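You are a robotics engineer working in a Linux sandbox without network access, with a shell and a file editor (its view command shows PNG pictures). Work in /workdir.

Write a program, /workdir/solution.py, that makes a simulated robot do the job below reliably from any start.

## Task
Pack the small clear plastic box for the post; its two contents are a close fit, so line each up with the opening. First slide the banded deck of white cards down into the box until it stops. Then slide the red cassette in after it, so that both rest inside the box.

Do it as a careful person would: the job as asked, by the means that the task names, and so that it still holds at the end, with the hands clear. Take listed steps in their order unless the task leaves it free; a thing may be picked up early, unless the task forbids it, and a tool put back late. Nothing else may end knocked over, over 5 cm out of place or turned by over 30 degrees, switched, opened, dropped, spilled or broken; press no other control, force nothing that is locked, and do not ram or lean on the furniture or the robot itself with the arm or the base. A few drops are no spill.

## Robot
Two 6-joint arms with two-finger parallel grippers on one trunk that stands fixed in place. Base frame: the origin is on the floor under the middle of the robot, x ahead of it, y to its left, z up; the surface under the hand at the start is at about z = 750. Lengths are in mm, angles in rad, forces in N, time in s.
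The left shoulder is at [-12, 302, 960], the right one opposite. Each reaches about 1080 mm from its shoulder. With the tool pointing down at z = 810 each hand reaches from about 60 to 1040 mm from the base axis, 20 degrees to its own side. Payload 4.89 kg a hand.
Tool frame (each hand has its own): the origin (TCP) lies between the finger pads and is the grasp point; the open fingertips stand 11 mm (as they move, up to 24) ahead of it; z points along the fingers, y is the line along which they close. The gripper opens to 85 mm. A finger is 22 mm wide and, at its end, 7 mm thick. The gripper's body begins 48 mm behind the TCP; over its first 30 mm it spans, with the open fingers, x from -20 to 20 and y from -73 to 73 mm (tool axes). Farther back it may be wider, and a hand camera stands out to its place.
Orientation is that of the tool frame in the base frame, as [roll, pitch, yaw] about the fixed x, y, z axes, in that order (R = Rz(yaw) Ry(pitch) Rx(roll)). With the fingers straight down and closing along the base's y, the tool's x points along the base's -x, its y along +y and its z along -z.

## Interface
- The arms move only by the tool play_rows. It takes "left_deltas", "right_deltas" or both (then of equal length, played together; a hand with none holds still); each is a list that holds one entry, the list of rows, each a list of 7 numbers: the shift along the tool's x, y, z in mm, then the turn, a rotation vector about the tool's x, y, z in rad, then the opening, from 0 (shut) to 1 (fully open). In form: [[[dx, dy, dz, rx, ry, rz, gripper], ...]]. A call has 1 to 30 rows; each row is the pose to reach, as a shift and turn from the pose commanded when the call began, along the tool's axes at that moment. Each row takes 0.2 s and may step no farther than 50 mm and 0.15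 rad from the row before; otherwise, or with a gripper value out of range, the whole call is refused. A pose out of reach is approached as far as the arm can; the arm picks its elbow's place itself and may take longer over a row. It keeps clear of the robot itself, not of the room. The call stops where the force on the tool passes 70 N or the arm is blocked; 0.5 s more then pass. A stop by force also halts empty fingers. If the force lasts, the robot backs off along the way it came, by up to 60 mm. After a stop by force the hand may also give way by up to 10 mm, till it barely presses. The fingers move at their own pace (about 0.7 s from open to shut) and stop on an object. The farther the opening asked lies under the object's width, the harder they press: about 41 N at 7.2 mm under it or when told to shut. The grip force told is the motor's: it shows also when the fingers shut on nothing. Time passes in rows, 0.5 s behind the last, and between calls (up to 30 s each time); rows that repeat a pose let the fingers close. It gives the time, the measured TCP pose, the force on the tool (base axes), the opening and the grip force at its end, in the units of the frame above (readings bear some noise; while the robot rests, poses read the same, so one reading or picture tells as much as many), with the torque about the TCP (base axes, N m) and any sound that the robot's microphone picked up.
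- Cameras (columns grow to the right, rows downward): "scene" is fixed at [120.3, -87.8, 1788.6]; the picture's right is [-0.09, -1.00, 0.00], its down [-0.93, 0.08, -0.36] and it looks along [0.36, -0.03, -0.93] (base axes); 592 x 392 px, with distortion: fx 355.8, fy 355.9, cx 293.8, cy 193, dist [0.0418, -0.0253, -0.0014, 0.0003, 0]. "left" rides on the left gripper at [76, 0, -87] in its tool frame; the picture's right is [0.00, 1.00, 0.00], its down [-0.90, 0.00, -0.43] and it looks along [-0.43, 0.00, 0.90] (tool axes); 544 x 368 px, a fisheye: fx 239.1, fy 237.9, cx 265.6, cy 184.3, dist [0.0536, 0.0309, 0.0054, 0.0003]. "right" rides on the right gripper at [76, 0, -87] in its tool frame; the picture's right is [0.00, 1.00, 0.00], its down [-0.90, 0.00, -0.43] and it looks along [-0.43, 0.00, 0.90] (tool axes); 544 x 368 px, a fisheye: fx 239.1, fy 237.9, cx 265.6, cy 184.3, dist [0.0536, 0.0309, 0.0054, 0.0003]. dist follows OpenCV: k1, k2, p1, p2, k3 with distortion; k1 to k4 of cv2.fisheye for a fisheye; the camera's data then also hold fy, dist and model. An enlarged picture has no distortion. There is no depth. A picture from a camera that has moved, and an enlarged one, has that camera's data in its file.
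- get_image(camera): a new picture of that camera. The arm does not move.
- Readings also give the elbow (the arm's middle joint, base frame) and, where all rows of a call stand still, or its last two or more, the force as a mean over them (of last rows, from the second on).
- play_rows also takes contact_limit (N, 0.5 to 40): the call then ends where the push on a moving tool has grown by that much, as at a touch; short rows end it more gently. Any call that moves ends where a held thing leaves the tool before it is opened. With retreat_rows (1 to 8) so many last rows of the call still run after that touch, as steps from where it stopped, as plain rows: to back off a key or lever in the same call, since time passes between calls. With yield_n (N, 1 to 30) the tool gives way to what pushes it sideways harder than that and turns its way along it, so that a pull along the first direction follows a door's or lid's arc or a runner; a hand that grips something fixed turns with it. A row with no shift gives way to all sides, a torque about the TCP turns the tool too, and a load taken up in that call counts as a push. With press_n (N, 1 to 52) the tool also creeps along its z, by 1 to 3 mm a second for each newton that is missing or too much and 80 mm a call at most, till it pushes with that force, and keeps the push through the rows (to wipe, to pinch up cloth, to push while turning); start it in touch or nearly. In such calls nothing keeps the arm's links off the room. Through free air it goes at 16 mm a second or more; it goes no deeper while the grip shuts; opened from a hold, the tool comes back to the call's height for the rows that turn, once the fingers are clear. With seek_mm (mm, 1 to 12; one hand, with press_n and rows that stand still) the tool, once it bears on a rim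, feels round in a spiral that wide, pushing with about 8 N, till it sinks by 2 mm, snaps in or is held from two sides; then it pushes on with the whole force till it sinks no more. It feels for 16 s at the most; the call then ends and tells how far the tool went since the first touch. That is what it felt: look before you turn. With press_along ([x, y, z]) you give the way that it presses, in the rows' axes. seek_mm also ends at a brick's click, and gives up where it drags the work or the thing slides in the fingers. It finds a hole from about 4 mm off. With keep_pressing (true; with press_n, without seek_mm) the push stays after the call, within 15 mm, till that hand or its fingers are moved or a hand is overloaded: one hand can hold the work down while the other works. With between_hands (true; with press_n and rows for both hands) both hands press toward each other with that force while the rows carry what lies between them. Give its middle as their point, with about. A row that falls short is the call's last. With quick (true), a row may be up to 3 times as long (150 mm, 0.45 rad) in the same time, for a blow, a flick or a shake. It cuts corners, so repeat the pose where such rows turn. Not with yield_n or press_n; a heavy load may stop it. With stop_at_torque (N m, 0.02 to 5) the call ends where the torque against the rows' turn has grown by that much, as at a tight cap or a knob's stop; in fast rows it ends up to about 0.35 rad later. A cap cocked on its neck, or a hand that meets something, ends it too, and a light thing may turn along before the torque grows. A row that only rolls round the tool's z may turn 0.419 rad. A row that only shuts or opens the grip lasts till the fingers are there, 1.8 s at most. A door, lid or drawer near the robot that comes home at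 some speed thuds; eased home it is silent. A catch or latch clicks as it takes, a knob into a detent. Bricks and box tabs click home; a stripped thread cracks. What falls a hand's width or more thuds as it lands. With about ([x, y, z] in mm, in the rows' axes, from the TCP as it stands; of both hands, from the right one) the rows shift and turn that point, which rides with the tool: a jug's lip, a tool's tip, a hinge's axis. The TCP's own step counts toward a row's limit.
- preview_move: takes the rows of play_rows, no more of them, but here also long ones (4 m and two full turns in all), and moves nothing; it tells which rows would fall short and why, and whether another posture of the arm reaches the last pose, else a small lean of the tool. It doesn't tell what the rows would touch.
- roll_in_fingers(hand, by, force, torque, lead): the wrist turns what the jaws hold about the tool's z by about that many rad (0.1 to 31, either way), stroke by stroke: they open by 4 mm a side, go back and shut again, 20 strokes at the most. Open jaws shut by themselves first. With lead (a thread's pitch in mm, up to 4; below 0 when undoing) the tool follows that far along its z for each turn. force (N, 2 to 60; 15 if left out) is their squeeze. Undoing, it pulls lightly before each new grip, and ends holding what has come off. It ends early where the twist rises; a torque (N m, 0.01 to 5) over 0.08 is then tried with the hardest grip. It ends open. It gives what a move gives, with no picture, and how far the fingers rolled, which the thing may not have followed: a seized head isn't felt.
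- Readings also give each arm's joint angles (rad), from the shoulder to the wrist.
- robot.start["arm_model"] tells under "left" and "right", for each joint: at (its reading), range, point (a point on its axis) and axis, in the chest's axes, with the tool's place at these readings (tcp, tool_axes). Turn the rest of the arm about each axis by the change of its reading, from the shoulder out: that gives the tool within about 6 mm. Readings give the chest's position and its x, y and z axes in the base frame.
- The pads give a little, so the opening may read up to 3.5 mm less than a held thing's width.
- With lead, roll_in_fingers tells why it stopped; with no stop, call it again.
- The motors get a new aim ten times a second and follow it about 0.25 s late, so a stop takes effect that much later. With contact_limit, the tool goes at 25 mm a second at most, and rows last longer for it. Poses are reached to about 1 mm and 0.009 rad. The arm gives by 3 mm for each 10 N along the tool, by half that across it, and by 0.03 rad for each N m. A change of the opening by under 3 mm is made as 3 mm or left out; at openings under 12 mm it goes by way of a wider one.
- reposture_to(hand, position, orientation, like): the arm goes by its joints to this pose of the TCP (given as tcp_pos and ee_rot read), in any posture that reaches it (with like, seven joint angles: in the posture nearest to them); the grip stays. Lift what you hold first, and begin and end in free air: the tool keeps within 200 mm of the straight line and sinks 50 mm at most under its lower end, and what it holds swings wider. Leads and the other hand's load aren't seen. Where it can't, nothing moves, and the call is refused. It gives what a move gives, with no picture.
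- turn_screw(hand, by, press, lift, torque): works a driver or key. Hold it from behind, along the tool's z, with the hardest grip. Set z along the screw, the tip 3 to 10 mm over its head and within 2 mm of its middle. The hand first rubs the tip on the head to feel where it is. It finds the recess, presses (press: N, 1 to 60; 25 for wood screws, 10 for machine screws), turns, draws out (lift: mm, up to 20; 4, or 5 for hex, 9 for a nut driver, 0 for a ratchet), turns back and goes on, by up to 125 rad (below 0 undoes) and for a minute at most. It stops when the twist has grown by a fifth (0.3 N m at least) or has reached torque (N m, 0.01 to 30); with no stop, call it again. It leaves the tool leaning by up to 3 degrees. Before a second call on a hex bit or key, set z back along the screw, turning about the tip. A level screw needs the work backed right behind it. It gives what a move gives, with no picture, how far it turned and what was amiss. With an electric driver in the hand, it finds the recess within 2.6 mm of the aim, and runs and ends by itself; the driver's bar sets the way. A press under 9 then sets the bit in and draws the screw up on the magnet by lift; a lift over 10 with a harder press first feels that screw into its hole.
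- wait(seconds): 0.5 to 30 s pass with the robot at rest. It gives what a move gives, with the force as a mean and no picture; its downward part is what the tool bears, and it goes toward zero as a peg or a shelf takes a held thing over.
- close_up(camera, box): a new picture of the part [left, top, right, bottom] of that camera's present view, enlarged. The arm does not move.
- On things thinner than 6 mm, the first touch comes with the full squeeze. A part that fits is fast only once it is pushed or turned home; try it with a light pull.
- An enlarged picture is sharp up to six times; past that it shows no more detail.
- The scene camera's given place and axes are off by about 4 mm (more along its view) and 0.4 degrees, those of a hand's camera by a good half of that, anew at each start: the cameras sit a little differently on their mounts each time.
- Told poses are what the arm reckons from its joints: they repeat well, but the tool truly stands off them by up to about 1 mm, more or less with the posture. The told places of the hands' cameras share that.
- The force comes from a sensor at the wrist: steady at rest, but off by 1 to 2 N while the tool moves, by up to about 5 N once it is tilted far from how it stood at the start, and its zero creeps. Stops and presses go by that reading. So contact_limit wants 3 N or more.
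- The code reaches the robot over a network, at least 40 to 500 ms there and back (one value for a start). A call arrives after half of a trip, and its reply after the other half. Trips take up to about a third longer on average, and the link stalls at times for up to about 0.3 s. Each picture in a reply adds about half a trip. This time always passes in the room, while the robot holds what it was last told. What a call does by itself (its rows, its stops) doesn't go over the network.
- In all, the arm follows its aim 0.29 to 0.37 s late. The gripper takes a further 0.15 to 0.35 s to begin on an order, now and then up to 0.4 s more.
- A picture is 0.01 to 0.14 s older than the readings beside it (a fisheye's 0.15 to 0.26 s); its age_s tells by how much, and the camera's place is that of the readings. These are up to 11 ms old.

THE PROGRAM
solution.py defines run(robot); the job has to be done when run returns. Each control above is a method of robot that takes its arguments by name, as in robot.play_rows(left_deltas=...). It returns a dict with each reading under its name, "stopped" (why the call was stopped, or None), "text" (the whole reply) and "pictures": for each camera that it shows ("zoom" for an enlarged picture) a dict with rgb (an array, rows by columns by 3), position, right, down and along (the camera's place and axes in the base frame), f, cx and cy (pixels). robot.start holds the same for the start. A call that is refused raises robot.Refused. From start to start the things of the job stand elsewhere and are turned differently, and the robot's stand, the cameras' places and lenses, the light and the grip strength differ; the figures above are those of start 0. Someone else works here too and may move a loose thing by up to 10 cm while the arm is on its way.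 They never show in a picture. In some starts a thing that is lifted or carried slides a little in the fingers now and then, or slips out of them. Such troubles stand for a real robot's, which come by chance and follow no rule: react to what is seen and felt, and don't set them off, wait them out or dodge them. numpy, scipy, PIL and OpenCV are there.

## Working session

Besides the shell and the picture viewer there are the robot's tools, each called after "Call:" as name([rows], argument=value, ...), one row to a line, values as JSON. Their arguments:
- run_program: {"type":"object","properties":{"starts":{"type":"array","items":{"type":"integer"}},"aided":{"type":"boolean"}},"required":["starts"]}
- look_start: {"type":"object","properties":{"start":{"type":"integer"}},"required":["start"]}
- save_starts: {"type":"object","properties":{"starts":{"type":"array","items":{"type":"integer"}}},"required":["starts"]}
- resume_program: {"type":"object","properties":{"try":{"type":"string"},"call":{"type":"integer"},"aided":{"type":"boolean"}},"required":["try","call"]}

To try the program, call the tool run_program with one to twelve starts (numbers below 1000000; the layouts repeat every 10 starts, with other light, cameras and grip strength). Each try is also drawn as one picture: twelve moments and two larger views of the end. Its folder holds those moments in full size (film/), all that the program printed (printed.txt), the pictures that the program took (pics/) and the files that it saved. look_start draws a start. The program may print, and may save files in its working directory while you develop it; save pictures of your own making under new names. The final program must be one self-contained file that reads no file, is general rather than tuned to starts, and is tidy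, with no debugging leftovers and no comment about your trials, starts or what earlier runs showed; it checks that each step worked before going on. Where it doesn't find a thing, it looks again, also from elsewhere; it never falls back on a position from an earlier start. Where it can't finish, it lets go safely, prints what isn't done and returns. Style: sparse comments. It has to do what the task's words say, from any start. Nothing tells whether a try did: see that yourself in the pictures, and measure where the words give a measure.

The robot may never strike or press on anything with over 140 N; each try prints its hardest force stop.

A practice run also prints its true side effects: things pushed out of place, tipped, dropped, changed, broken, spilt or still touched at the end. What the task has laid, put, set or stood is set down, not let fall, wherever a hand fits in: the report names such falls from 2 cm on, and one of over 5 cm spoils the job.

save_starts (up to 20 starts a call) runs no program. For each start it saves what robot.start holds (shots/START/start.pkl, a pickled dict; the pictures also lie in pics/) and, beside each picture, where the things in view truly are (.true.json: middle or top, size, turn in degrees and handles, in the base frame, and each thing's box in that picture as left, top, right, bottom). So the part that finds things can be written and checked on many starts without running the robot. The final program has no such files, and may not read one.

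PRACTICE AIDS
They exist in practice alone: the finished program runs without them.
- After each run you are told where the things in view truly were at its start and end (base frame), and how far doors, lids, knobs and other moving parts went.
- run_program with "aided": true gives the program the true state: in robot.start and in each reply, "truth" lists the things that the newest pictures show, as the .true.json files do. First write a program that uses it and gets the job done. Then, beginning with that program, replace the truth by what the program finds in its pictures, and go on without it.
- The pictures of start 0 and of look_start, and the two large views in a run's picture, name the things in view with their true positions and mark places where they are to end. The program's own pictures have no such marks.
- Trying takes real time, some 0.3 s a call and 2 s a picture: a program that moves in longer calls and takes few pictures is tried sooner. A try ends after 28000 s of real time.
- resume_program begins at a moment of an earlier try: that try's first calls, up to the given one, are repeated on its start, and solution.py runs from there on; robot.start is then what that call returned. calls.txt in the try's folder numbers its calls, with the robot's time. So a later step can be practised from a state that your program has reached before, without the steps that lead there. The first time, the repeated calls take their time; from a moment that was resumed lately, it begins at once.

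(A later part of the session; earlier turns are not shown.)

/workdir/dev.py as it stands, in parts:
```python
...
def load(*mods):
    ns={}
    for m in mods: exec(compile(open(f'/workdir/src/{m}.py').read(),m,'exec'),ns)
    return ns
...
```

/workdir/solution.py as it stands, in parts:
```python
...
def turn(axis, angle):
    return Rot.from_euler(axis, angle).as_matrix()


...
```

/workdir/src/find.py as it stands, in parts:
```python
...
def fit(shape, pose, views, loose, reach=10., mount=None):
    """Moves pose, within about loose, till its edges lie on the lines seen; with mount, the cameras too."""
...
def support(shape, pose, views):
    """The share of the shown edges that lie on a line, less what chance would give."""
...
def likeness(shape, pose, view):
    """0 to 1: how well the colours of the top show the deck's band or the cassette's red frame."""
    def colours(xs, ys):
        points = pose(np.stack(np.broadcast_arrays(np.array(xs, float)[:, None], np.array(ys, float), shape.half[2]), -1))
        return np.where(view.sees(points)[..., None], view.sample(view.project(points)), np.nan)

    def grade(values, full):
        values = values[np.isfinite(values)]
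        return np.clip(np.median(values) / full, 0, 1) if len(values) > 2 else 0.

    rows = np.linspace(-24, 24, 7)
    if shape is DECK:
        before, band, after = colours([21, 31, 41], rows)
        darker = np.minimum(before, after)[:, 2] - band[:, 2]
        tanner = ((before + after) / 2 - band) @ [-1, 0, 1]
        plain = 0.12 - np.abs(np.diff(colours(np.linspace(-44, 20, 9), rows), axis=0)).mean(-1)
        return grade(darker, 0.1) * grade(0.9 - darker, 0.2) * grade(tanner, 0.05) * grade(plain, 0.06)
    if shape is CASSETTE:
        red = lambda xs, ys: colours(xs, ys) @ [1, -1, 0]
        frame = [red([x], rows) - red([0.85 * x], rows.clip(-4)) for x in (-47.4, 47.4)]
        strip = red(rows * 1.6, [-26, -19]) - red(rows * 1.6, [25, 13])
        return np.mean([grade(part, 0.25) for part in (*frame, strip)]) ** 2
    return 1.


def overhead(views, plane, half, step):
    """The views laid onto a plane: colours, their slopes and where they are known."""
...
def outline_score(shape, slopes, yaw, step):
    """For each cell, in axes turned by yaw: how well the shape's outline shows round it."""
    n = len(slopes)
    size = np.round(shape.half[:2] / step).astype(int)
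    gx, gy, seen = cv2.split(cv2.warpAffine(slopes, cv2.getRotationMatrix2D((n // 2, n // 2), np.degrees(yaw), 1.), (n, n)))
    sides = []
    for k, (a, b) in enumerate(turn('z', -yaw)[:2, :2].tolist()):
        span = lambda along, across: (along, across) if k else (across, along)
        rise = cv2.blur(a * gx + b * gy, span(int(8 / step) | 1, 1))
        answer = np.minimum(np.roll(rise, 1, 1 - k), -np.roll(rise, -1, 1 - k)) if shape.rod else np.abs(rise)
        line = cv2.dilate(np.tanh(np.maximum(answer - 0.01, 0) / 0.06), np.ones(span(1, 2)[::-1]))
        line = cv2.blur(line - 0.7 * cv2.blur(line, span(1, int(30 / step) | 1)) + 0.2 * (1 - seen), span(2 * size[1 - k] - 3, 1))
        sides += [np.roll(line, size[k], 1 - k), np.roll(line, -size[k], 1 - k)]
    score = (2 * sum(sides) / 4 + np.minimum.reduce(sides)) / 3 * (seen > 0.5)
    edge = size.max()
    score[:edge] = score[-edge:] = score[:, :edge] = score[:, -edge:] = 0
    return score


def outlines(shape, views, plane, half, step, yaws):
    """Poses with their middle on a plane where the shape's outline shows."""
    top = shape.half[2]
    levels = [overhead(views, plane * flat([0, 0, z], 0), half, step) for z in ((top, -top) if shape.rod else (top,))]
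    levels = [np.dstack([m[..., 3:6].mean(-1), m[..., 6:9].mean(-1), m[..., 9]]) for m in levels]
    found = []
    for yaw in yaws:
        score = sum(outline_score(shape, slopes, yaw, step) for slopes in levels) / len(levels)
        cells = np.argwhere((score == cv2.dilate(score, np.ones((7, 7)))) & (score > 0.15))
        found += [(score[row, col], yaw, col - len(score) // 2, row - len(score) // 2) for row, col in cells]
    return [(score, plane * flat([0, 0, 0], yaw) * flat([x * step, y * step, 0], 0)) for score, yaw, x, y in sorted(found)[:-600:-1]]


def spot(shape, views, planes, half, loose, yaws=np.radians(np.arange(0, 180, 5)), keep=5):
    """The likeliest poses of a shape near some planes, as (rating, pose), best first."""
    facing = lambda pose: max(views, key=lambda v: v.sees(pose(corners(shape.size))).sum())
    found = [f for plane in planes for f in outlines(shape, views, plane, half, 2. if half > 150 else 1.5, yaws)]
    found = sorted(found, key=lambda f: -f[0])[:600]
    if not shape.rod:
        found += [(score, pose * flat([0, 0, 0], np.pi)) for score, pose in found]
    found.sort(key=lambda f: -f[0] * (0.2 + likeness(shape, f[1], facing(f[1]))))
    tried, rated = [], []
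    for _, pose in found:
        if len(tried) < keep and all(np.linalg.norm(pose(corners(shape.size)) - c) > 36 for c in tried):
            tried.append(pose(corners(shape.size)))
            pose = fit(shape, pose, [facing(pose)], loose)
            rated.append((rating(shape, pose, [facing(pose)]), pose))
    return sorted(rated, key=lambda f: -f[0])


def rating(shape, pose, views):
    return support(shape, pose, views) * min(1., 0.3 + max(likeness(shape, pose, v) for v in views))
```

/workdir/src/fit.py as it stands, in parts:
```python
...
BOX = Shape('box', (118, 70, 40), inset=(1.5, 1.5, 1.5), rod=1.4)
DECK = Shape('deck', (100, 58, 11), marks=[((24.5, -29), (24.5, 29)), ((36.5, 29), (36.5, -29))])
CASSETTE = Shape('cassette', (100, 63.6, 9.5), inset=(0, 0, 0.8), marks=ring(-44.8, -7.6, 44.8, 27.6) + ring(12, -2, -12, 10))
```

```bash
cd /workdir && python3 -c "
import pickle
s=pickle.load(open('shots/5/start.pkl','rb')); print(s['arm_model']['right']['range'],s['arm_model']['left']['range'])"
mkdir -p old && cp src/*.py old/ 
cat > src/core.py <<'E'
"""Packs a deck of cards and then a cassette into a clear box.

The fingers don't fit into the box beside either thing. So each is held by one end, slid in at a slant
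till its far end rests, and let go just over the rim. Everything is found by fitting its edges to pictures.
"""
import cv2
import numpy as np
from scipy.spatial.transform import Rotation as Rot

UP = np.array([0., 0., 1.])
LEVEL = np.array([1., 1., 0.])
FINGERS_DOWN = np.diag([-1., 1., -1.])
DESK = 750.
FREE_AIR = 915.
ARM_SPAN, WRIST_SIDE, WRIST_LINK, TOOL_LENGTH = 817., 134., 100., 242.
FULL_GAP = 85.
BOX_WALL, BOX_FLOOR = 2., 3.
MOUNT_SIGMA = np.array([2.5, 2.5, 4., 0.005, 0.005, 0.005])
SLIDE = np.array([10., 10., 2., 0., 0., 0.15])
STAND = np.array([10., 10., 15., 0., 0., 0.15])
TUMBLE = np.array([8., 8., 8., 0.12, 0.12, 0.12])
IN_FINGERS = np.array([5., 0.7, 4., 0.01, 0.08, 0.008])


class Setback(Exception):
    pass


class Dropped(Setback):
    pass


def unit(v):
    return v / np.linalg.norm(v)


def attitude(yaw, pitch=0., roll=0.):
    return Rot.from_euler('ZYX', [yaw, pitch, roll]).as_matrix()


class Pose:
    def __init__(self, p, R=np.eye(3)):
        self.p, self.R = np.array(p, float), R

    def __call__(self, points):
        return self.p + points @ self.R.T

    def __mul__(self, other):
        return Pose(self(other.p), self.R @ other.R)

    def inv(self):
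        return Pose(-self.R.T @ self.p, self.R.T)

    def moved(self, d):
        return self * Pose(d[:3], Rot.from_rotvec(d[3:]).as_matrix())

    def raised(self, dz):
        return Pose(self.p + dz * UP, self.R)

    def spun(self, angle):
        return Pose(self.p, self.R @ attitude(angle))

    @property
    def yaw(self):
        return np.arctan2(self.R[1, 0], self.R[0, 0])

    @property
    def tilt(self):
        return np.arccos(min(1., abs(self.R[2, 2])))


def corners(size):
    return np.array([[x, y, z] for x in (1, -1) for y in (1, -1) for z in (1, -1)]) * np.divide(size, 2)


def apart(a, b):
    return np.linalg.norm((a - b) * LEVEL, axis=-1)
E
cat > src/view.py <<'E'


def crosses(eye, points, pose, size):
    """Which sight lines from eye to points pass through a block."""
    back = pose.inv()
    a, d = back(eye), back(points) - back(eye)
    d = np.where(np.abs(d) < 1e-9, 1e-9, d)
    t0, t1 = (-np.divide(size, 2) - a) / d, (np.divide(size, 2) - a) / d
    near, far = np.minimum(t0, t1).max(-1), np.maximum(t0, t1).min(-1)
    return (near < far) & (near < 1) & (far > 0)


class View:
    """A picture with its camera. mount corrects the camera's told place; blocks hide what is behind them."""

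    def __init__(self, pic, black, mount, blocks=()):
        self.log = cv2.GaussianBlur(np.log(np.maximum(pic['rgb'] - black, 0) + 10).astype(np.float32), (0, 0), 0.7)
        self.size = np.array(self.log.shape[1::-1])
        self.told = Pose(pic['position'], Rot.from_matrix(np.transpose([pic['right'], pic['down'], pic['along']])).as_matrix())
        self.cam = self.told.moved(mount)
        self.focal = np.array([pic['f'], pic.get('fy', pic['f'])])
        self.centre = np.array([pic['cx'], pic['cy']])
        self.model, self.dist = pic.get('model'), pic.get('dist')
        self.blocks = list(blocks)

    def project(self, points, cam=None):
        cam = cam or self.cam
        q = (points - cam.p) @ cam.R
        if self.model == 'fisheye':
            r = np.maximum(np.hypot(q[..., 0], q[..., 1]), 1e-9)
            t = np.minimum(np.arctan2(r, q[..., 2]), 1.5)
            xy = q[..., :2] * (t * np.polyval([*self.dist[::-1], 1], t * t) / r)[..., None]
        else:
            xy = q[..., :2] / np.maximum(q[..., 2:], 1.)
            if self.model == 'radial':
                xy = xy * np.polyval([self.dist[1], self.dist[0], 1], np.minimum((xy * xy).sum(-1, keepdims=True), 1.3))
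        return xy * self.focal + self.centre

    def sees(self, points):
        uv = self.project(points)
        ok = ((uv > 3) & (uv < self.size - 4)).all(-1)
        if self.model == 'fisheye':
            ok &= np.linalg.norm(uv - self.centre, axis=-1) < 1.17 * self.focal[0]
        for pose, size in self.blocks:
            ok[ok] = ~crosses(self.cam.p, points[ok], pose, size)
        return ok

    def sample(self, uv, blur=0.):
        image = cv2.GaussianBlur(self.log, (0, 0), blur) if blur > 0.6 else self.log
        maps = uv.reshape(len(uv), -1, 2).astype(np.float32)
        return cv2.remap(image, maps, None, cv2.INTER_LINEAR, borderMode=cv2.BORDER_REPLICATE).reshape(*uv.shape[:-1], 3)

    def grain(self, point):
        return np.linalg.norm(point - self.cam.p) / self.focal[0]


class Camera:
    def __init__(self, robot, name):
        self.robot, self.name, self.mount = robot, name, np.zeros(6)
        pic = robot.start['pictures'][name]
        rgb = pic['rgb'].reshape(-1, 3)
        self.black = 0.9 * np.percentile(rgb[rgb.min(1) > 3], 2, axis=0)
        self.first = View(pic, self.black, self.mount)

    def look(self, box=None, blocks=()):
        if box is None:
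            pic = self.robot.get_image(camera=self.name)['pictures'][self.name]
        else:
            pic = self.robot.close_up(camera=self.name, box=[int(v) for v in box])['pictures']['zoom']
        return View(pic, self.black, self.mount, blocks)

    def frame(self, points, told):
        uv = self.first.project(points, told.moved(self.mount))
        low = np.clip(uv.min(0), 0, self.first.size - 40)
        return [*low, *np.clip(uv.max(0), low + 40, self.first.size)]
E
python3 - <<'E'
s=open('/workdir/src/find.py').read()
s=s.replace("turn('z', -yaw)","attitude(-yaw)")
s=s.replace("plane * flat([0, 0, z], 0)","plane * Pose(z * UP)")
s=s.replace("plane * flat([0, 0, 0], yaw) * flat([x * step, y * step, 0], 0)","plane.spun(yaw) * Pose([x * step, y * step, 0])")
s=s.replace('''        return np.mean([grade(part, 0.25) for part in (*frame, strip)]) ** 2
    return 1.
''','''        return np.mean([grade(part, 0.25) for part in (*frame, strip)]) ** 2
    rims = colours(rows * 2, np.add.outer([-shape.half[1], shape.half[1]], [-4, 0, 4]).ravel()).mean(-1).reshape(-1, 3)
    return grade(rims @ [-0.5, 1, -0.5], 0.05)
''')
s=s.replace('''"""0 to 1: how well the colours of the top show the deck's band or the cassette's red frame."""''','''"""0 to 1: how well the colours of the top show the deck's band, the cassette's red or the box's light rim."""''')
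a=s.index('def spot(')
s=s[:a]+'''def rating(shape, pose, views):
    return support(shape, pose, views) * min(1., 0.4 + max(likeness(shape, pose, v) for v in views))


def spot(shape, views, planes, half, loose, keep=6):
    """The likeliest poses of a shape near some planes, as (rating, pose), best first."""
    found = sorted((f for plane in planes for f in outlines(shape, views, plane, half)), key=lambda f: -f[0])[:400]
    if not shape.rod:
        centres = np.array([pose.p for _, pose in found]).reshape(-1, 3)
        clear = np.array([v.sees(centres) for v in views]).T
        found = [(score * (0.2 + likeness(shape, pose.spun(end), views[np.argmax(seen)])), pose.spun(end))
                 for (score, pose), seen in zip(found, clear) for end in (0, np.pi)]
    tried, rated = [], []
    for _, pose in sorted(found, key=lambda f: -f[0]):
        outline = pose(corners(shape.size))
        if len(tried) < keep and all(np.linalg.norm(outline - other) > 36 for other in tried):
            tried.append(outline)
            pose = fit(shape, pose, views, loose)
            rated.append((rating(shape, pose, views), pose))
    return sorted(rated, key=lambda f: -f[0])
'''
s=s.replace('''def outlines(shape, views, plane, half, step, yaws):
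    """Poses with their middle on a plane where the shape's outline shows."""
    top = shape.half[2]''','''def outlines(shape, views, plane, half):
    """Poses with their middle on a plane where the shape's outline shows."""
    top, step = shape.half[2], 2. if half > 150 else 1.5''')
s=s.replace("for yaw in yaws:","for yaw in np.radians(np.arange(0, 180, 5)):").replace("[:-600:-1]","[:-400:-1]")
open('/workdir/src/find.py','w').write(s)
E
cat > src/hand.py <<'E'


def tip_ahead(gap):
    return np.interp(gap, [0, 26, 51, 60, 65, 73, 85], [24.5, 23.7, 21., 19.2, 17.9, 15.6, 11.2])


def fingertips(gap):
    return np.array([[x, s * (gap / 2 + y), tip_ahead(gap)] for x in (-11, 0, 11) for y in (0, 7) for s in (1, -1)])


def limb(a, b, width):
    along = unit(b - a)
    across = unit(np.cross(along, [0.1, 1., 0.1]))
    return Pose((a + b) / 2, np.transpose([along, across, np.cross(along, across)])), [np.linalg.norm(b - a) + width, width, width]


class Hand:
    def __init__(self, robot, name):
        self.robot, self.name, self.now = robot, name, robot.start
        self.side = 1. if name == 'right' else -1.
        self.base = np.add(robot.start['chest position'], robot.start['arm_model'][name]['point'][0])
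        self.camera = Camera(robot, name)
        self.camera_seat = self.tool.inv() * self.camera.first.told
        self.opening = FULL_GAP
        self.held = self.hold = None

    @property
    def tool(self):
        return Pose(self.now[self.name + '_tcp_pos'], Rot.from_euler('xyz', self.now[self.name + '_ee_rot']).as_matrix())

    @property
    def gap(self):
        return self.now[self.name + '_finger_gap']

    def posture(self, tool):
        """The arm's heading, the wrist's place from the shoulder and the last joint's angle."""
        flange = tool.p - TOOL_LENGTH * tool.R[:, 2] - self.base
        heading = np.arctan2(flange[1], flange[0]) - self.side * np.arcsin(WRIST_SIDE / max(np.hypot(*flange[:2]), WRIST_SIDE))
        left = attitude(heading)[:, 1]
        link = unit(np.cross(tool.R[:, 2], left))
        wrist = flange - WRIST_LINK * link - self.side * WRIST_SIDE * left
        return heading, wrist, np.arctan2(link @ tool.R[:, 1], -link @ tool.R[:, 0])

    def reaches(self, tool, spare=0.):
        heading, wrist, roll = self.posture(tool)
        return 135 < np.linalg.norm(wrist) < ARM_SPAN - 6 - spare and wrist @ attitude(heading)[:, 0] > 50 and abs(roll) < 2.85

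    def sprawl(self, tool):
        """How far the wrist stands out sideways past the shoulder, where the room may end."""
        return max(0., -self.side * self.posture(tool)[1][1] - 70)

    def drawn_in(self, tool):
        for _ in range(50):
            if np.linalg.norm(self.posture(tool)[1]) < ARM_SPAN - 5:
                break
            tool = Pose(tool.p - 3 * unit((tool.p - self.base) * LEVEL), tool.R)
        return tool

    def angles(self, tool):
        heading, _, roll = self.posture(tool)
        angles = Rot.from_matrix(tool.R @ FINGERS_DOWN).as_euler('ZYX')
        angles[0] += 2 * np.pi * np.round((heading - roll - angles[0]) / (2 * np.pi))
        return angles

    def line(self, start, end, step):
        a, b = self.angles(start), self.angles(end)
        n = int(max(np.linalg.norm(end.p - start.p) / step, np.linalg.norm(b - a) / min(0.12, step / 90))) + 1
        return [self.drawn_in(Pose(start.p + (end.p - start.p) * t, attitude(*(a + (b - a) * t)) @ FINGERS_DOWN))
                for t in np.arange(1, n + 1) / n]

    def play(self, poses, **options):
        """Goes through the poses; tells why it stopped, if it did."""
        while poses:
            back, rows = self.tool.inv(), []
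            for pose in poses[:30]:
                step = back * pose
                spin = Rot.from_matrix(step.R).as_rotvec()
                if np.linalg.norm(spin) > 2.9:
                    break
                rows.append([*step.p.tolist(), *spin.tolist(), self.opening / FULL_GAP])
            poses = poses[len(rows):]
            self.now = self.robot.play_rows(**{self.name + '_deltas': [rows]}, **options)
            why = self.now['stopped']
            if self.held and (self.gap < self.held.size[1] - 6 or 'left the tool' in (why or '')):
                name, self.held = self.held.name, None
                raise Dropped(f'the {name} slipped out of the fingers')
            if why:
                return why

    def go(self, *stops, step=35.):
        poses = [pose for a, b in zip((self.tool, *stops), stops) for pose in self.line(a, b, step)]
        why = self.play(poses + poses[-1:])
        if why:
            raise Setback(why)

    def feel(self, goal, step=2.):
        """Creeps to a pose; tells whether something was touched on the way."""
        return bool(self.play(self.line(self.tool, goal, step), contact_limit=3.5))

    def travel(self, goal):
        z = max(self.tool.p[2], goal.p[2], FREE_AIR)
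        self.go(*[pose.raised(z - pose.p[2]) for pose in (self.tool, goal)], goal)

    def set_gap(self, gap):
        self.opening = float(min(gap, FULL_GAP))
        self.play([self.tool] * 4)

    def park(self, x=420., y=400., z=1060.):
        self.travel(Pose([x, -self.side * y, z], FINGERS_DOWN))

    def vantages(self, point, yaws, height):
        """Poses that show a point from over it, leaning back as far as the reach asks."""
        axis, poses = np.cross(unit((point - self.base) * LEVEL), UP), []
        for yaw in yaws:
            leans = (Rot.from_rotvec(axis * a).as_matrix() @ attitude(yaw) @ FINGERS_DOWN for a in np.arange(0, 0.9, 0.05))
            poses += [pose for pose in (Pose(point - R @ [15, 0, height], R) for R in leans) if self.reaches(pose, 4)][:1]
        if not poses:
            raise Setback('the place is out of reach')
        least = min(map(self.sprawl, poses))
        return sorted((pose for pose in poses if self.sprawl(pose) < least + 25), key=lambda pose: self.angles(pose)[0])

    def look(self, pose, size):
        y, tip = self.gap / 2, tip_ahead(self.gap)
        parts = [([0, 0, -105], [42, 150, 102])]
        for s in (1, -1):
            parts += [([0, s * (y + 6), tip - 20], [24, 12, 41]), ([0, s * (y + 26), tip - 62], [36, 48, 54])]
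        box = self.camera.frame(pose(corners(size)), self.tool * self.camera_seat)
        return self.camera.look(box, [(self.tool * Pose(p), size) for p, size in parts])

    def limbs(self):
        heading, wrist, _ = self.posture(self.tool)
        wrist, flange = self.base + wrist, self.tool(np.array([0, 0, -TOOL_LENGTH]))
        elbow, outer = np.array(self.now[self.name + '_elbow']), -self.side * WRIST_SIDE * attitude(heading)[:, 1]
        return [limb(self.base + outer, elbow + outer / 2, 190), limb(elbow, wrist, 130), limb(wrist, flange, 150),
                (self.tool * Pose([20, 0, -115]), [160, 150, 270])]

    def measure_hold(self, view):
        """Fits the held thing anew, as it may have slid or swung between the pads."""
        pads = np.array([0, 0, 14.])
        swings = (self.tool * Pose(pads, attitude(0, a)) * Pose(-pads) * self.hold for a in np.radians([0, -9, 9, -18, 18, -27, 27]))
        poses = [fit(self.held, pose, [view], IN_FINGERS, reach=7.) for pose in swings]
        ratings = [rating(self.held, pose, [view]) for pose in poses]
        if max(ratings) > 0.45:
            self.hold = self.tool.inv() * poses[np.argmax(ratings)]
        return max(ratings) > 0.45

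    @property
    def grip(self):
        """The tool in the held thing's axes, taken so that x points away from the fingers."""
        return self.hold.spun(np.pi * (self.hold.R[0, 0] > 0)).inv()

    def release(self):
        width, self.held = self.held.size[1], None
        self.set_gap(width + 8)
E
cat > src/job.py <<'E'


class DeskMap:
    """How much bare desk there is round each place."""
    MIDDLE, HALF, STEP = np.array([600., 0., DESK]), 800, 4.

    def __init__(self, views):
        layers = overhead(views, Pose(self.MIDDLE), self.HALF, self.STEP)
        light = layers[..., :3].mean(-1)
        smooth = (np.abs(layers[..., 3:9]).max(-1) < 0.13) & (layers[..., 9] > 0)
        bare = smooth & (light > np.quantile(light[smooth], 0.8) - 0.7)
        self.distance = cv2.distanceTransform(bare.astype(np.uint8), cv2.DIST_L2, 3) * self.STEP
        self.grid = self.MIDDLE + 20. * np.array([(x, y, 0) for x in range(-20, 25) for y in range(-30, 31)])

    def room(self, points):
        cells = np.clip(np.round((points - self.MIDDLE + self.HALF) / self.STEP), 0, len(self.distance) - 1).astype(int)
        return self.distance[cells[..., 1], cells[..., 0]]

    def crowding(self, points, need):
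        return np.clip(1 - self.room(points) / need, 0, 1)

    def via(self, start, end):
        """The bend that keeps a carried thing over bare desk for most of its way."""
        t = np.linspace(0, 1, 40)[:, None, None]
        cost = sum(apart(self.grid, p) * (1 + 10 * self.crowding(p + t * (self.grid - p), 60.).mean(0)) for p in (start, end))
        return self.grid[np.argmin(cost)]


def lowest(shape, pose):
    return pose(corners(shape.size))[:, 2].min()


def resting(shape, pose, z):
    return pose.raised(z - lowest(shape, pose))


def grip_at(shape, inset, lift, pitch):
    """The tool in a thing's axes: pads inset from its -x end, fingertips lift over its underside."""
    R = attitude(0, pitch) @ FINGERS_DOWN
    tips = Pose([inset - shape.size[0] / 2, 0, lift - shape.size[2] / 2 + 11 * abs(np.sin(pitch))], R)
    return tips * Pose([0, 0, -tip_ahead(shape.size[1])])


class Packer:
    def __init__(self, robot):
        self.robot = robot
        self.hands = [Hand(robot, 'right'), Hand(robot, 'left')]
        self.hand, self.helper = self.hands
        self.scene = Camera(robot, 'scene')
        self.scene.first.blocks = self.limbs()
        self.desk = self.box = None
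        self.places, self.packed = {}, []

    def limbs(self):
        return [part for hand in self.hands for part in hand.limbs()]

    @property
    def rim(self):
        return self.box.p[2] + BOX.size[2] / 2

    @property
    def bed(self):
        return self.rim - BOX.size[2] + BOX_FLOOR + sum(shape.size[2] for shape in self.packed)

    def tiles(self):
        w, h = self.scene.first.size
        return [self.scene.look([x * w, y * h, (x + 0.53) * w, (y + 0.53) * h], self.limbs()) for x in (0, 0.47) for y in (0, 0.47)]

    def scene_close_up(self, point):
        return self.scene.look(self.scene.frame(point + corners([170, 170, 40]), self.scene.first.told), self.limbs())

    def sight(self, shape, views):
        """Finds a shape in wide views, then makes sure of it in a close-up."""
        plane = Pose([600, 0, DESK + shape.size[2] / 2 + (20 if shape.rod else 0)])
        found, seen = [], []
        for score, pose in spot(shape, views, [plane], 780, STAND, keep=10):
            if score > 0.25 and len(seen) < 4 and all(apart(pose.p, p) > 50 for p in seen):
                seen.append(pose.p)
                found += spot(shape, [self.scene_close_up(pose.p)], [Pose(pose.p)], 110, STAND)[:1]
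                if found and found[-1][0] > 0.6:
                    break
        score, pose = max(found, key=lambda f: f[0], default=(0, None))
        if score > 0.45:
            self.places[shape] = pose

    def search(self, shapes):
        """Looks over the whole desk, with the arms in other places while something is missing."""
        for shape in shapes:
            self.places.pop(shape, None)
        self.helper.park()
        for x, y in ((230, 170), (420, 400), (520, 100)):
            self.hand.park(x, y, 1000.)
            tiles, wide = self.tiles(), self.hand.look(self.hand.tool * Pose([40, 0, 250]), [300, 600, 0])
            self.desk = self.desk or DeskMap([self.scene.first, wide, *tiles])
            for shape in shapes:
                if shape not in self.places:
                    self.sight(shape, tiles)
                if shape not in self.places:
                    plane = Pose([*self.hand.tool.p[:2], DESK + shape.size[2] / 2])
                    self.places.update({shape: pose for score, pose in spot(shape, [wide], [plane], 350, SLIDE)[:1] if score > 0.55})
            if all(shape in self.places for shape in shapes):
                return

    def two_views(self, hand, pose, size, height):
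        hand.opening = FULL_GAP
        poses = hand.vantages(pose.p, pose.yaw + np.arange(8) * np.pi / 4, height)
        poses.sort(key=lambda p: abs(hand.angles(p)[0] - hand.angles(hand.tool)[0]) + 5 * p.tilt)
        views = []
        for vantage in poses[:1] + poses[1:4][-1:]:
            hand.travel(vantage)
            views.append(hand.look(pose, size))
        return views

    def inspect(self, hand, shape, near):
        """Finds a thing round a place by the hand's camera, however it lies; gives the views too."""
        views = self.two_views(hand, near, [260, 260, 20], max(FREE_AIR - near.p[2], 100))
        heights = DESK + shape.size[2] / 2 + np.arange(0, 81, 10)
        slants = [attitude(a, 0.35) for a in near.yaw + np.arange(8) * np.pi / 4]
        found = []
        for planes in ([Pose(near.p)], [Pose([*near.p[:2], z]) for z in heights],
                       [Pose([*near.p[:2], z], R) for z in heights[1:] for R in slants if not shape.rod]):
            found += spot(shape, views, planes, 150, STAND if shape.rod else TUMBLE, keep=5 + len(planes) // 3)
            score, pose = max(found, key=lambda f: f[0], default=(0, None))
            if score > 0.6:
                break
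        return (pose if score > 0.48 else None), views

    def locate(self, hand, shape):
        for again in (False, True):
            if again or shape not in self.places:
                self.search([shape])
            if shape in self.places:
                pose, _ = self.inspect(hand, shape, self.places[shape])
                if pose:
                    self.places[shape] = Pose(pose.p, attitude(pose.yaw)) if pose.tilt < 0.04 else pose
                    return self.places[shape]
        raise Setback(f'the {shape.name} was not found')

    def survey_box(self):
        """Measures the box from all sides, which also shows how the cameras sit on their mounts."""
        if BOX in self.places and self.places[BOX].p[1] * self.hand.side > 0:
            self.hand.park()
            self.hand, self.helper = self.helper, self.hand
        box, hand, views = self.locate(self.hand, BOX), self.hand, []
        for vantage in hand.vantages(box.p, box.yaw + np.arange(6) * np.pi / 3, 85.)[::-1]:
            hand.travel(vantage)
            views.append(hand.look(box, BOX.size + 25))
        box = fit(BOX, box, views, STAND, mount=hand.camera.mount)
        if rating(BOX, box, views) < 0.55:
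            raise Setback('the box could not be measured')
        self.box = self.places[BOX] = box

    def track_box(self, views):
        box = fit(BOX, self.box, views, SLIDE * [1, 1, 0.2, 1, 1, 0.5])
        if support(BOX, box, views) < 0.4:
            return False
        self.box = self.places[BOX] = box
        return True

    def inside(self, shape, pose):
        p = self.box.inv()(pose.p)
        return abs(p[0]) < 12 and abs(p[1]) < 7 and pose.tilt < 0.07 and abs(pose.p[2] - shape.size[2] / 2 - self.bed) < 4

    def slant(self, shape, grip, end, roll):
        """Where a held thing rests with its far end on the bed and the fingertips just over the rim."""
        for pitch in np.radians(np.arange(5, 50, 0.5)):
            pose = Pose([0, 0, 0], attitude(0, pitch, roll))
            foot = pose(shape.size / 2 * [1, 0, -1])[0]
            x = (shape.size[0] - pose(corners(shape.size))[:, 0].max() + foot) / 2 - foot
            pose = resting(shape, self.box.spun(end) * Pose([x, 0, 0], pose.R), self.bed)
            if (pose * grip)(fingertips(shape.size[1]))[:, 2].min() > self.rim + 2:
                break
        return pose

    def way_in(self, shape, grip):
        """The cheapest (cost, end, roll) at which the arm can slide a thing in; roll is for reach only."""
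        ways = []
        for end in (0., np.pi):
            for roll in sorted(np.radians(np.arange(-36, 37, 3)), key=abs):
                tool = self.slant(shape, grip, end, roll) * grip
                if self.hand.reaches(tool) and self.hand.reaches(tool.raised(self.rim - self.bed + 12)):
                    ways.append((np.degrees(abs(roll)) + self.hand.sprawl(tool) / 2, end, roll))
                    break
        return min(ways, default=(np.inf, 0., 0.))

    def grasps(self, hand, shape, pose):
        """The ways to take a thing by one end, as tool poses, best first."""
        pitches = np.radians([0, -8, -16, 8, 16, 25])
        entry = [self.way_in(shape, grip_at(shape, 10, 3, a))[0] if hand is self.hand else 0 for a in pitches]
        ways = []
        for pitch, cost in zip(pitches, entry):
            for end in (0., np.pi):
                for inset, lift in ((10, 3), (4, 5)):
                    tool = pose.spun(end) * grip_at(shape, inset, lift, pitch)
                    if not (hand.reaches(tool, 3) and hand.reaches(tool.raised(35)) and np.isfinite(cost)):
                        continue
                    tips = np.concatenate([tool(fingertips(shape.size[1] + extra)) for extra in (0, 8, 16)])
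                    in_box = (np.abs(self.box.inv()(tips)) < BOX.size / 2 + [2, 2, 0]).all(1).any()
                    bulk = tool(np.array([[80, 0, -87], [50, 0, -87], [0, 65, -48], [0, -65, -48]]))
                    ways.append((cost + 20 * abs(pitch) + lift + hand.sprawl(tool) / 2 + 100 * in_box - 100 * pose.spun(end).R[2, 0] * -1
                                 + 15 * self.desk.crowding(bulk, 50.).sum(), tool))
        return [tool for _, tool in sorted(ways, key=lambda w: w[0])]

    def pick(self, hand, shape, pose, tool, trusted):
        width, hold = shape.size[1], tool.inv() * pose
        hand.opening = min(width + 18, FULL_GAP)
        hand.travel(tool.raised(32))
        views = [hand.look(pose, shape.size + [45, 35, 0])]
        seen = fit(shape, pose, views, SLIDE * [0.5, 0.5, 0.4, 1, 1, 0.5])
        if rating(shape, seen, views) > 0.55:
            tool = seen * hold.inv()
        elif not trusted:
            raise Setback(f'the {shape.name} is not where it was')
        hand.go(tool.raised(20))
        if hand.feel(tool, 3.) and hand.tool.p[2] > tool.p[2] + 6:
            raise Setback(f'the fingers met something beside the {shape.name}')
        hand.set_gap(0.)
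        if abs(hand.gap - width) > 4:
            hand.set_gap(FULL_GAP)
            raise Setback(f'the fingers missed the {shape.name}')
        hand.held, hand.hold = shape, hold
        hand.go(hand.tool.raised(10), step=10.)
        hand.measure_hold(hand.look(hand.tool * hold, shape.size + 30))
        if not -3 < hand.grip(np.array([0, 0, tip_ahead(width)]))[0] + shape.size[0] / 2 < 24:
            self.set_down(hand)
            raise Setback(f'the {shape.name} sat badly in the fingers')

    def carry(self, hand, goal):
        shape, grip = hand.held, hand.grip
        start = hand.tool * grip.inv()
        z = max(self.rim + 45, DESK + 115)
        stops = [start, Pose(self.desk.via(start.p, goal.p), attitude(goal.yaw)), goal]
        hand.go(*[resting(shape, pose, z) * grip for pose in stops], goal * grip)

    def set_down(self, hand):
        shape = hand.held
        hand.feel(resting(shape, hand.tool * hand.hold, DESK - 2) * hand.hold.inv())
        self.places[shape] = hand.tool * hand.hold
        hand.release()
        hand.go(hand.tool.raised(40))

    def put_aside(self, hand):
        """Lays the held thing on bare desk, where the packing hand reaches it well."""
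        shape, now = hand.held, hand.tool * hand.grip.inv()
        places = self.desk.grid[np.argsort(apart(self.desk.grid, now.p) + 2000 * self.desk.crowding(self.desk.grid, 90.))]
        for p in places:
            goal = resting(shape, Pose(p, attitude(now.yaw)), DESK + 12)
            if p[1] * self.hand.side < 100 and hand.reaches(goal * hand.grip, 20) and self.hand.reaches(Pose(goal.p, FINGERS_DOWN), 90):
                self.carry(hand, goal)
                break
        self.set_down(hand)

    def over_box(self, shape):
        """A pose over the opening that shows both the held thing and the box."""
        _, end, roll = self.way_in(shape, self.hand.grip)
        pitch = -np.arcsin(self.slant(shape, self.hand.grip, end, roll).R[2, 0])
        for share, more in ((0.3, 1.), (1., 1.), (1., 1.15), (1., 1.3)):
            pose = resting(shape, self.box.spun(end) * Pose([12, 0, 0], attitude(0, pitch * share, roll * more)), self.rim + 40)
            if self.hand.reaches(pose * self.hand.grip):
                break
        return pose

    def slide_in(self, shape):
        hand = self.hand
        for attempt in range(5):
            view = hand.look(self.box.raised(25), BOX.size + [40, 30, 50])
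            hand.measure_hold(view)
            view.blocks.append((hand.tool * hand.hold, shape.size + 2))
            if not self.track_box([view]):
                raise Setback('the box is not where it was')
            cost, end, roll = self.way_in(shape, hand.grip)
            if not np.isfinite(cost):
                raise Setback(f'the {shape.name} cannot be brought into the box as it is held')
            goal = self.slant(shape, hand.grip, end, roll)
            self.line_up(shape, resting(shape, goal, self.rim + 3))
            hand.feel(hand.tool.raised(self.bed - 1 - lowest(shape, hand.tool * hand.hold)))
            hand.measure_hold(hand.look(hand.tool * hand.hold, shape.size + 30))
            if lowest(shape, hand.tool * hand.hold) < self.bed + 8:
                self.places[shape] = Pose(self.box.p + (self.bed + shape.size[2] / 2 - self.box.p[2]) * UP, self.box.R)
                hand.release()
                hand.go(hand.tool.raised(40), step=15.)
                return
            hand.go(hand.tool.raised(self.rim + 12 - lowest(shape, hand.tool * hand.hold)), step=10.)
            hand.go(self.over_box(shape) * hand.grip)
        raise Setback(f'the {shape.name} keeps meeting the rim')

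    def line_up(self, shape, goal):
        """Comes down onto a pose till both ends stand true with the opening; small sideways moves alone would stick."""
        hand, ends = self.hand, np.array([[50., 0, 0], [-20., 0, 0]])
        slack = (BOX.size[1] - 2 * BOX_WALL - shape.size[1]) / 2
        for _ in range(6):
            hand.go(goal.raised(8) * hand.grip, goal * hand.grip, step=12.)
            if np.abs(((hand.tool * hand.grip.inv())(ends) - goal(ends)) @ self.box.R[:, 1]).max() < 0.3 * slack:
                return

    def pack(self, shape):
        last = None
        for _ in range(12):
            try:
                far = shape in self.places and not self.suits(self.hand, self.places[shape])
                hand = self.helper if far else self.hand
                (self.hand if far else self.helper).park()
                pose = self.locate(hand, shape)
                if apart(pose.p, self.box.p) < 150:
                    self.box = self.locate(self.hand, BOX)
                    if self.inside(shape, pose):
                        self.packed.append(shape)
                        return True
                tools = self.grasps(hand, shape, pose)
                if not tools:
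                    raise Setback(f'the {shape.name} is out of reach')
                same, last = last is not None and apart(last.p, pose.p) < 3, pose
                self.pick(hand, shape, pose, tools[0], same)
                if far:
                    self.put_aside(hand)
                else:
                    self.carry(hand, self.over_box(shape))
                    self.slide_in(shape)
            except Dropped as why:
                print(why)
                self.places[shape] = resting(shape, hand.tool * hand.hold, DESK)
            except Setback as why:
                print(why)
                if hand.held:
                    self.put_aside(hand)
        return False

    def suits(self, hand, pose):
        return pose.p[2] > DESK + 20 or (pose.p[1] * hand.side < 200 and hand.reaches(Pose(pose.p + 50 * UP, FINGERS_DOWN), -10))


def run(robot):
    packer = Packer(robot)
    packer.search([BOX, DECK, CASSETTE])
    packer.survey_box()
    for shape in (DECK, CASSETTE):
        if not packer.pack(shape):
            print('not done', shape.name)
            break
    packer.hand.park(420, 300, 1000)
E
cat > src/debug.py <<'E'


import time as _time, pickle as _pickle
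np.set_printoptions(precision=2, suppress=True, linewidth=200)
_T = {}
_LOG = open('log.txt', 'w')
_DATA = []
_STATE = dict(calls=0, t=0.)
def _log(*a):
    _LOG.write('[%d t=%.0f] ' % (_STATE['calls'], _STATE['t']) + ' '.join(str(x) for x in a) + '\n'); _LOG.flush()
def _s(p):
    if p is None: return 'None'
    return '(%.1f %.1f %.1f | %.1f %.1f %.1f)' % (*p.p, *np.degrees(Rot.from_matrix(p.R if p.R[2, 2] > 0 else p.R @ FINGERS_DOWN).as_euler('ZYX')))
def _tr(shape):
    t = _T.get(shape.name)
    return '' if not t else 'TRUE %s yaw %s tilt %s' % (t.get('centre', t.get('top')), t['yaw'], t.get('tilt'))
class _Robot:
    def __init__(self, r):
        self.r, self.start, self.Refused = r, r.start, r.Refused; self.note(r.start)
    def note(self, rep):
        _STATE['t'] = rep.get('time_s', _STATE['t'])
        for t in rep.get('truth') or []:
            n = {'banded card deck': 'deck', 'cassette': 'cassette', 'clear card box': 'box'}.get(t['name'])
            if n and (n != 'box' or 'top' in t): _T[n] = t
    def __getattr__(self, name):
        def call(**kw):
            rep = getattr(self.r, name)(**kw); _STATE['calls'] += 1; self.note(rep)
            if rep.get('stopped'): _log('  STOP', rep['stopped'], rep.get('right_tcp_pos'), rep.get('right_force'), rep.get('right_finger_gap'))
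            extra = [l for l in rep['text'].split('\n') if not l.startswith(('left_', 'right_', 'time_s', 'chest', 'right joints allow', 'left joints allow', 'stops so far', 'truth', 'picture', 'camera', 'hardest'))]
            if name == 'play_rows' and extra: _log('  text', ' / '.join(extra)[:300])
            return rep
        return call
def _wrap(cls, name, after):
    f = getattr(cls, name) if not isinstance(cls, dict) else cls[name]
    def g(*a, **k):
        r = f(*a, **k); after(r, *a, **k); return r
    cls.__setitem__(name, g) if isinstance(cls, dict) else setattr(cls, name, g)
_wrap(globals(), 'spot', lambda r, shape, views, planes, half, *a, **k: _log('  spot', shape.name, len(views), len(planes), half, ' '.join('%.2f%s' % (s, _s(p)) for s, p in r[:3])))
_wrap(Packer, 'locate', lambda r, s, h, shape: _log('locate', h.name, shape.name, _s(r), _tr(shape)))
_wrap(Packer, 'survey_box', lambda r, s: _log('box', _s(s.box), _tr(BOX), 'mount', s.hand.camera.mount[:3], np.degrees(s.hand.camera.mount[3:])))
_wrap(Packer, 'track_box', lambda r, s, v: _log('track', r, _s(s.box), 'sup %.2f' % support(BOX, s.box, v), _tr(BOX)))
_wrap(Hand, 'measure_hold', lambda r, h, v: _log('hold', r, 'r %.2f' % rating(h.held, h.tool * h.hold, [v]), 'grip', _s(h.grip), 'item', _s(h.tool * h.hold), 'low %.1f' % lowest(h.held, h.tool * h.hold), 'gap', h.gap, _tr(h.held)))
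_wrap(Hand, 'feel', lambda r, h, g, *a: _log('feel', r, _s(h.tool), 'goal', _s(g), h.now[h.name + '_force']))
_wrap(Packer, 'line_up', lambda r, s, shape, g: _log('lined', _s(s.hand.tool * s.hand.grip.inv()), 'goal', _s(g), 'err', ((s.hand.tool * s.hand.grip.inv())(np.array([[50., 0, 0], [-20, 0, 0]])) - g(np.array([[50., 0, 0], [-20, 0, 0]]))) @ s.box.R[:, 1], 'wrist', s.hand.posture(s.hand.tool)[1] + s.hand.base))
_wrap(Packer, 'inside', lambda r, s, shape, p: _log('inside', r, _s(s.box.inv() * p), 'dz %.1f' % (p.p[2] - shape.size[2] / 2 - s.bed)))
_wrap(DeskMap, 'via', lambda r, s, a, b: _log('via', a, r, b))
_wrap(DeskMap, '__init__', lambda r, s, v: cv2.imwrite('deskmap.png', np.clip(s.distance * 3 + 50 * (s.distance > 0), 0, 255).astype(np.uint8)[::-1]))
_print = print
def print(*a):
    _log('PRINT', *a); _print(*a)
_run = run
def run(robot):
    t = _time.time()
    try:
        _run(_Robot(robot))
    finally:
        _log('END real %.0f' % (_time.time() - t))
E
cat > build.sh <<'E'
#!/bin/sh
cd /workdir
cat src/core.py src/view.py src/fit.py src/find.py src/hand.py src/job.py > solution.py
[ "$1" = final ] || cat src/debug.py >> solution.py
python3 -m py_compile solution.py && wc -l solution.py
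E
chmod +x build.sh && sed -i 's/flat(\[0, 0, 0\], np.pi)/X/' src/find.py && grep -n "flat(\|turn(" src/*.py; ./build.sh
```

```text
[[-2.96706, 2.96706], [-1.65806, 1.95477], [0.0, 0.0], [0.03491, 2.86234], [-1.15192, 4.76475], [-2.96706, 2.96706], [-3.05433, 3.05433]] [[-2.96706, 2.96706], [-1.65806, 1.95477], [0.0, 0.0], [0.03491, 2.86234], [-1.15192, 4.76475], [-2.96706, 2.96706], [-3.05433, 3.05433]]
946 solution.py
```

Call:
run_program(starts=[40,43], aided=true)

```text
start 40: the program ran to its end; ended at 500 s after 260 calls; force stops 0; side effects: none; picture: runs/010_start40/film.png
truly, at the start (base frame, mm): banded card deck middle [343.0, 55.0, 755.0], turned -24.0 degrees; clear card box top [762.0, -358.0, 784.0], turned -110.0 degrees; cassette middle [430.0, -417.0, 755.0], turned 29.0 degrees; fourth octave f key middle [626.0, -35.0, 799.0], turned to -0.0 degrees (shut 0.0, open 3.0); fourth octave e key middle [627.0, -15.0, 799.0], turned to -0.0 degrees (shut 0.0, open 3.0); fourth octave g key middle [628.0, -60.0, 799.0], turned to -0.0 degrees (shut 0.0, open 3.0); mug middle [595.0, -380.0, 803.0], turned 110.0 degrees; fourth octave d key middle [628.0, 11.0, 799.0], turned to -0.0 degrees (shut 0.0, open 3.0); fourth octave a key middle [629.0, -86.0, 799.0], turned to -0.0 degrees (shut 0.0, open 3.0); fourth octave c key middle [626.0, 37.0, 799.0], turned to -0.0 degrees (shut 0.0, open 3.0); fourth octave b key middle [628.0, -111.0, 799.0], turned to -0.0 degrees (shut 0.0, open 3.0); third octave b key middle [624.0, 57.0, 799.0], turned to -0.0 degrees (shut 0.0, open 3.0); fourth octave f sharp key middle [660.0, -45.0, 804.0], turned to -0.0 degrees (shut 0.0, open 3.0); fourth octave d sharp key middle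 [659.0, -3.0, 804.0], turned to -0.0 degrees (shut 0.0, open 3.0); fourth octave g sharp key middle [661.0, -72.0, 804.0], turned to -0.0 degrees (shut 0.0, open 3.0); fourth octave c sharp key middle [659.0, 26.0, 804.0], turned to -0.0 degrees (shut 0.0, open 3.0)
truly, at the end (base frame, mm): banded card deck middle [759.0, -351.0, 791.0], turned 68.0 degrees; clear card box top [759.0, -356.0, 784.0], turned -112.0 degrees; cassette middle [758.0, -357.0, 801.0], turned -112.0 degrees; mug middle [595.0, -380.0, 803.0], turned 110.0 degrees; coaster middle [595.0, -380.0, 753.0], turned -90.0 degrees; first octave b key middle [617.0, 392.0, 799.0], turned to -0.0 degrees (shut 0.0, open 3.0); first octave a key middle [618.0, 417.0, 799.0], turned to -0.0 degrees (shut 0.0, open 3.0); second octave c key middle [619.0, 373.0, 799.0], turned to -0.0 degrees (shut 0.0, open 3.0); first octave g key middle [618.0, 443.0, 799.0], turned to -0.0 degrees (shut 0.0, open 3.0); first octave f key middle [616.0, 469.0, 799.0], turned to -0.0 degrees (shut 0.0, open 3.0); second octave d key middle [621.0, 347.0, 799.0], turned to -0.0 degrees (shut 0.0, open 3.0); first octave e key middle [617.0, 488.0, 799.0], turned to -0.0 degrees (shut 0.0, open 3.0); second octave e key middle [620.0, 320.0, 799.0], turned to -0.0 degrees (shut 0.0, open 3.0); fifth octave c key middle [637.0, -133.0, 799.0], turned to -0.0 degrees (shut 0.0, open 3.0); second octave f key middle [619.0, 301.0, 799.0], turned to -0.0 degrees (shut 0.0, open 3.0); fourth octave b key middle [628.0, -111.0, 799.0], turned to -0.0 degrees (shut 0.0, open 3.0)
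truly, parts that move: fourth octave f key turns from 0 (shut) to 3 (open) degrees: -0 at the start, -0 to -0 on the way, -0 at the end; fourth octave e key turns from 0 (shut) to 3 (open) degrees: -0 at the start, -0 to -0 on the way, -0 at the end; fourth octave g key turns from 0 (shut) to 3 (open) degrees: -0 at the start, -0 to -0 on the way, -0 at the end; fourth octave d key turns from 0 (shut) to 3 (open) degrees: -0 at the start, -0 to -0 on the way, -0 at the end; fourth octave a key turns from 0 (shut) to 3 (open) degrees: -0 at the start, -0 to -0 on the way, -0 at the end; fourth octave c key turns from 0 (shut) to 3 (open) degrees: -0 at the start, -0 to -0 on the way, -0 at the end; fourth octave b key turns from 0 (shut) to 3 (open) degrees: -0 at the start, -0 to -0 on the way, -0 at the end; third octave b key turns from 0 (shut) to 3 (open) degrees: -0 at the start, -0 to -0 on the way, -0 at the end
the deck keeps meeting the rim
the fingers met something beside the deck
the fingers met something beside the deck
the fingers met something beside the deck
the fingers missed the deck
the fingers missed the deck
the cassette keeps meeting the rim

start 43: the program ran to its end; ended at 290 s after 128 calls; force stops 0; side effects: none; picture: runs/010_start43/film.png
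truly, at the start (base frame, mm): banded card deck middle [340.0, -46.0, 755.0], turned 58.0 degrees; clear card box top [762.0, -358.0, 784.0], turned -110.0 degrees; cassette middle [489.0, -179.0, 755.0], turned -112.0 degrees; third octave a sharp key middle [658.0, 68.0, 804.0], turned to -0.0 degrees (shut 0.0, open 3.0); fourth octave c sharp key middle [659.0, 26.0, 804.0], turned to -0.0 degrees (shut 0.0, open 3.0); third octave g sharp key middle [657.0, 96.0, 804.0], turned to -0.0 degrees (shut 0.0, open 3.0); third octave b key middle [624.0, 57.0, 799.0], turned to -0.0 degrees (shut 0.0, open 3.0); fourth octave c key middle [626.0, 37.0, 799.0], turned to -0.0 degrees (shut 0.0, open 3.0); fourth octave d sharp key middle [659.0, -3.0, 804.0], turned to -0.0 degrees (shut 0.0, open 3.0); third octave a key middle [625.0, 82.0, 799.0], turned to -0.0 degrees (shut 0.0, open 3.0); fourth octave d key middle [628.0, 11.0, 799.0], turned to -0.0 degrees (shut 0.0, open 3.0); third octave f sharp key middle [657.0, 123.0, 804.0], turned to -0.0 degrees (shut 0.0, open 3.0); third octave g key middle [625.0, 108.0, 799.0], turned to -0.0 degrees (shut 0.0, open 3.0); fourth octave e key middle [627.0, -15.0, 799.0], turned to -0.0 degrees (shut 0.0, open 3.0); fourth octave f sharp key middle [660.0, -45.0, 804.0], turned to -0.0 degrees (shut 0.0, open 3.0); fourth octave f key middle [626.0, -35.0, 799.0], turned to -0.0 degrees (shut 0.0, open 3.0)
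truly, at the end (base frame, mm): banded card deck middle [760.0, -354.0, 791.0], turned -110.0 degrees; clear card box top [760.0, -356.0, 784.0], turned -111.0 degrees; cassette middle [760.0, -357.0, 801.0], turned 69.0 degrees; mug middle [595.0, -380.0, 803.0], turned 110.0 degrees; coaster middle [595.0, -380.0, 753.0], turned -90.0 degrees; first octave b key middle [617.0, 392.0, 799.0], turned to -0.0 degrees (shut 0.0, open 3.0); first octave a key middle [618.0, 417.0, 799.0], turned to -0.0 degrees (shut 0.0, open 3.0); second octave c key middle [619.0, 373.0, 799.0], turned to -0.0 degrees (shut 0.0, open 3.0); first octave g key middle [618.0, 443.0, 799.0], turned to -0.0 degrees (shut 0.0, open 3.0); first octave f key middle [616.0, 469.0, 799.0], turned to -0.0 degrees (shut 0.0, open 3.0); second octave d key middle [621.0, 347.0, 799.0], turned to -0.0 degrees (shut 0.0, open 3.0); first octave e key middle [617.0, 488.0, 799.0], turned to -0.0 degrees (shut 0.0, open 3.0); second octave e key middle [620.0, 320.0, 799.0], turned to -0.0 degrees (shut 0.0, open 3.0); fifth octave c key middle [637.0, -133.0, 799.0], turned to -0.0 degrees (shut 0.0, open 3.0); second octave f key middle [619.0, 301.0, 799.0], turned to -0.0 degrees (shut 0.0, open 3.0); first octave a sharp key middle [651.0, 404.0, 804.0], turned to -0.0 degrees (shut 0.0, open 3.0)
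truly, parts that move: third octave a sharp key turns from 0 (shut) to 3 (open) degrees: -0 at the start, -0 to -0 on the way, -0 at the end; fourth octave c sharp key turns from 0 (shut) to 3 (open) degrees: -0 at the start, -0 to -0 on the way, -0 at the end; third octave g sharp key turns from 0 (shut) to 3 (open) degrees: -0 at the start, -0 to -0 on the way, -0 at the end; third octave b key turns from 0 (shut) to 3 (open) degrees: -0 at the start, -0 to -0 on the way, -0 at the end; fourth octave c key turns from 0 (shut) to 3 (open) degrees: -0 at the start, -0 to -0 on the way, -0 at the end; fourth octave d sharp key turns from 0 (shut) to 3 (open) degrees: -0 at the start, -0 to -0 on the way, -0 at the end; third octave a key turns from 0 (shut) to 3 (open) degrees: -0 at the start, -0 to -0 on the way, -0 at the end; fourth octave d key turns from 0 (shut) to 3 (open) degrees: -0 at the start, -0 to -0 on the way, -0 at the end
the deck is not where it was
the fingers missed the deck
the fingers missed the deck
```

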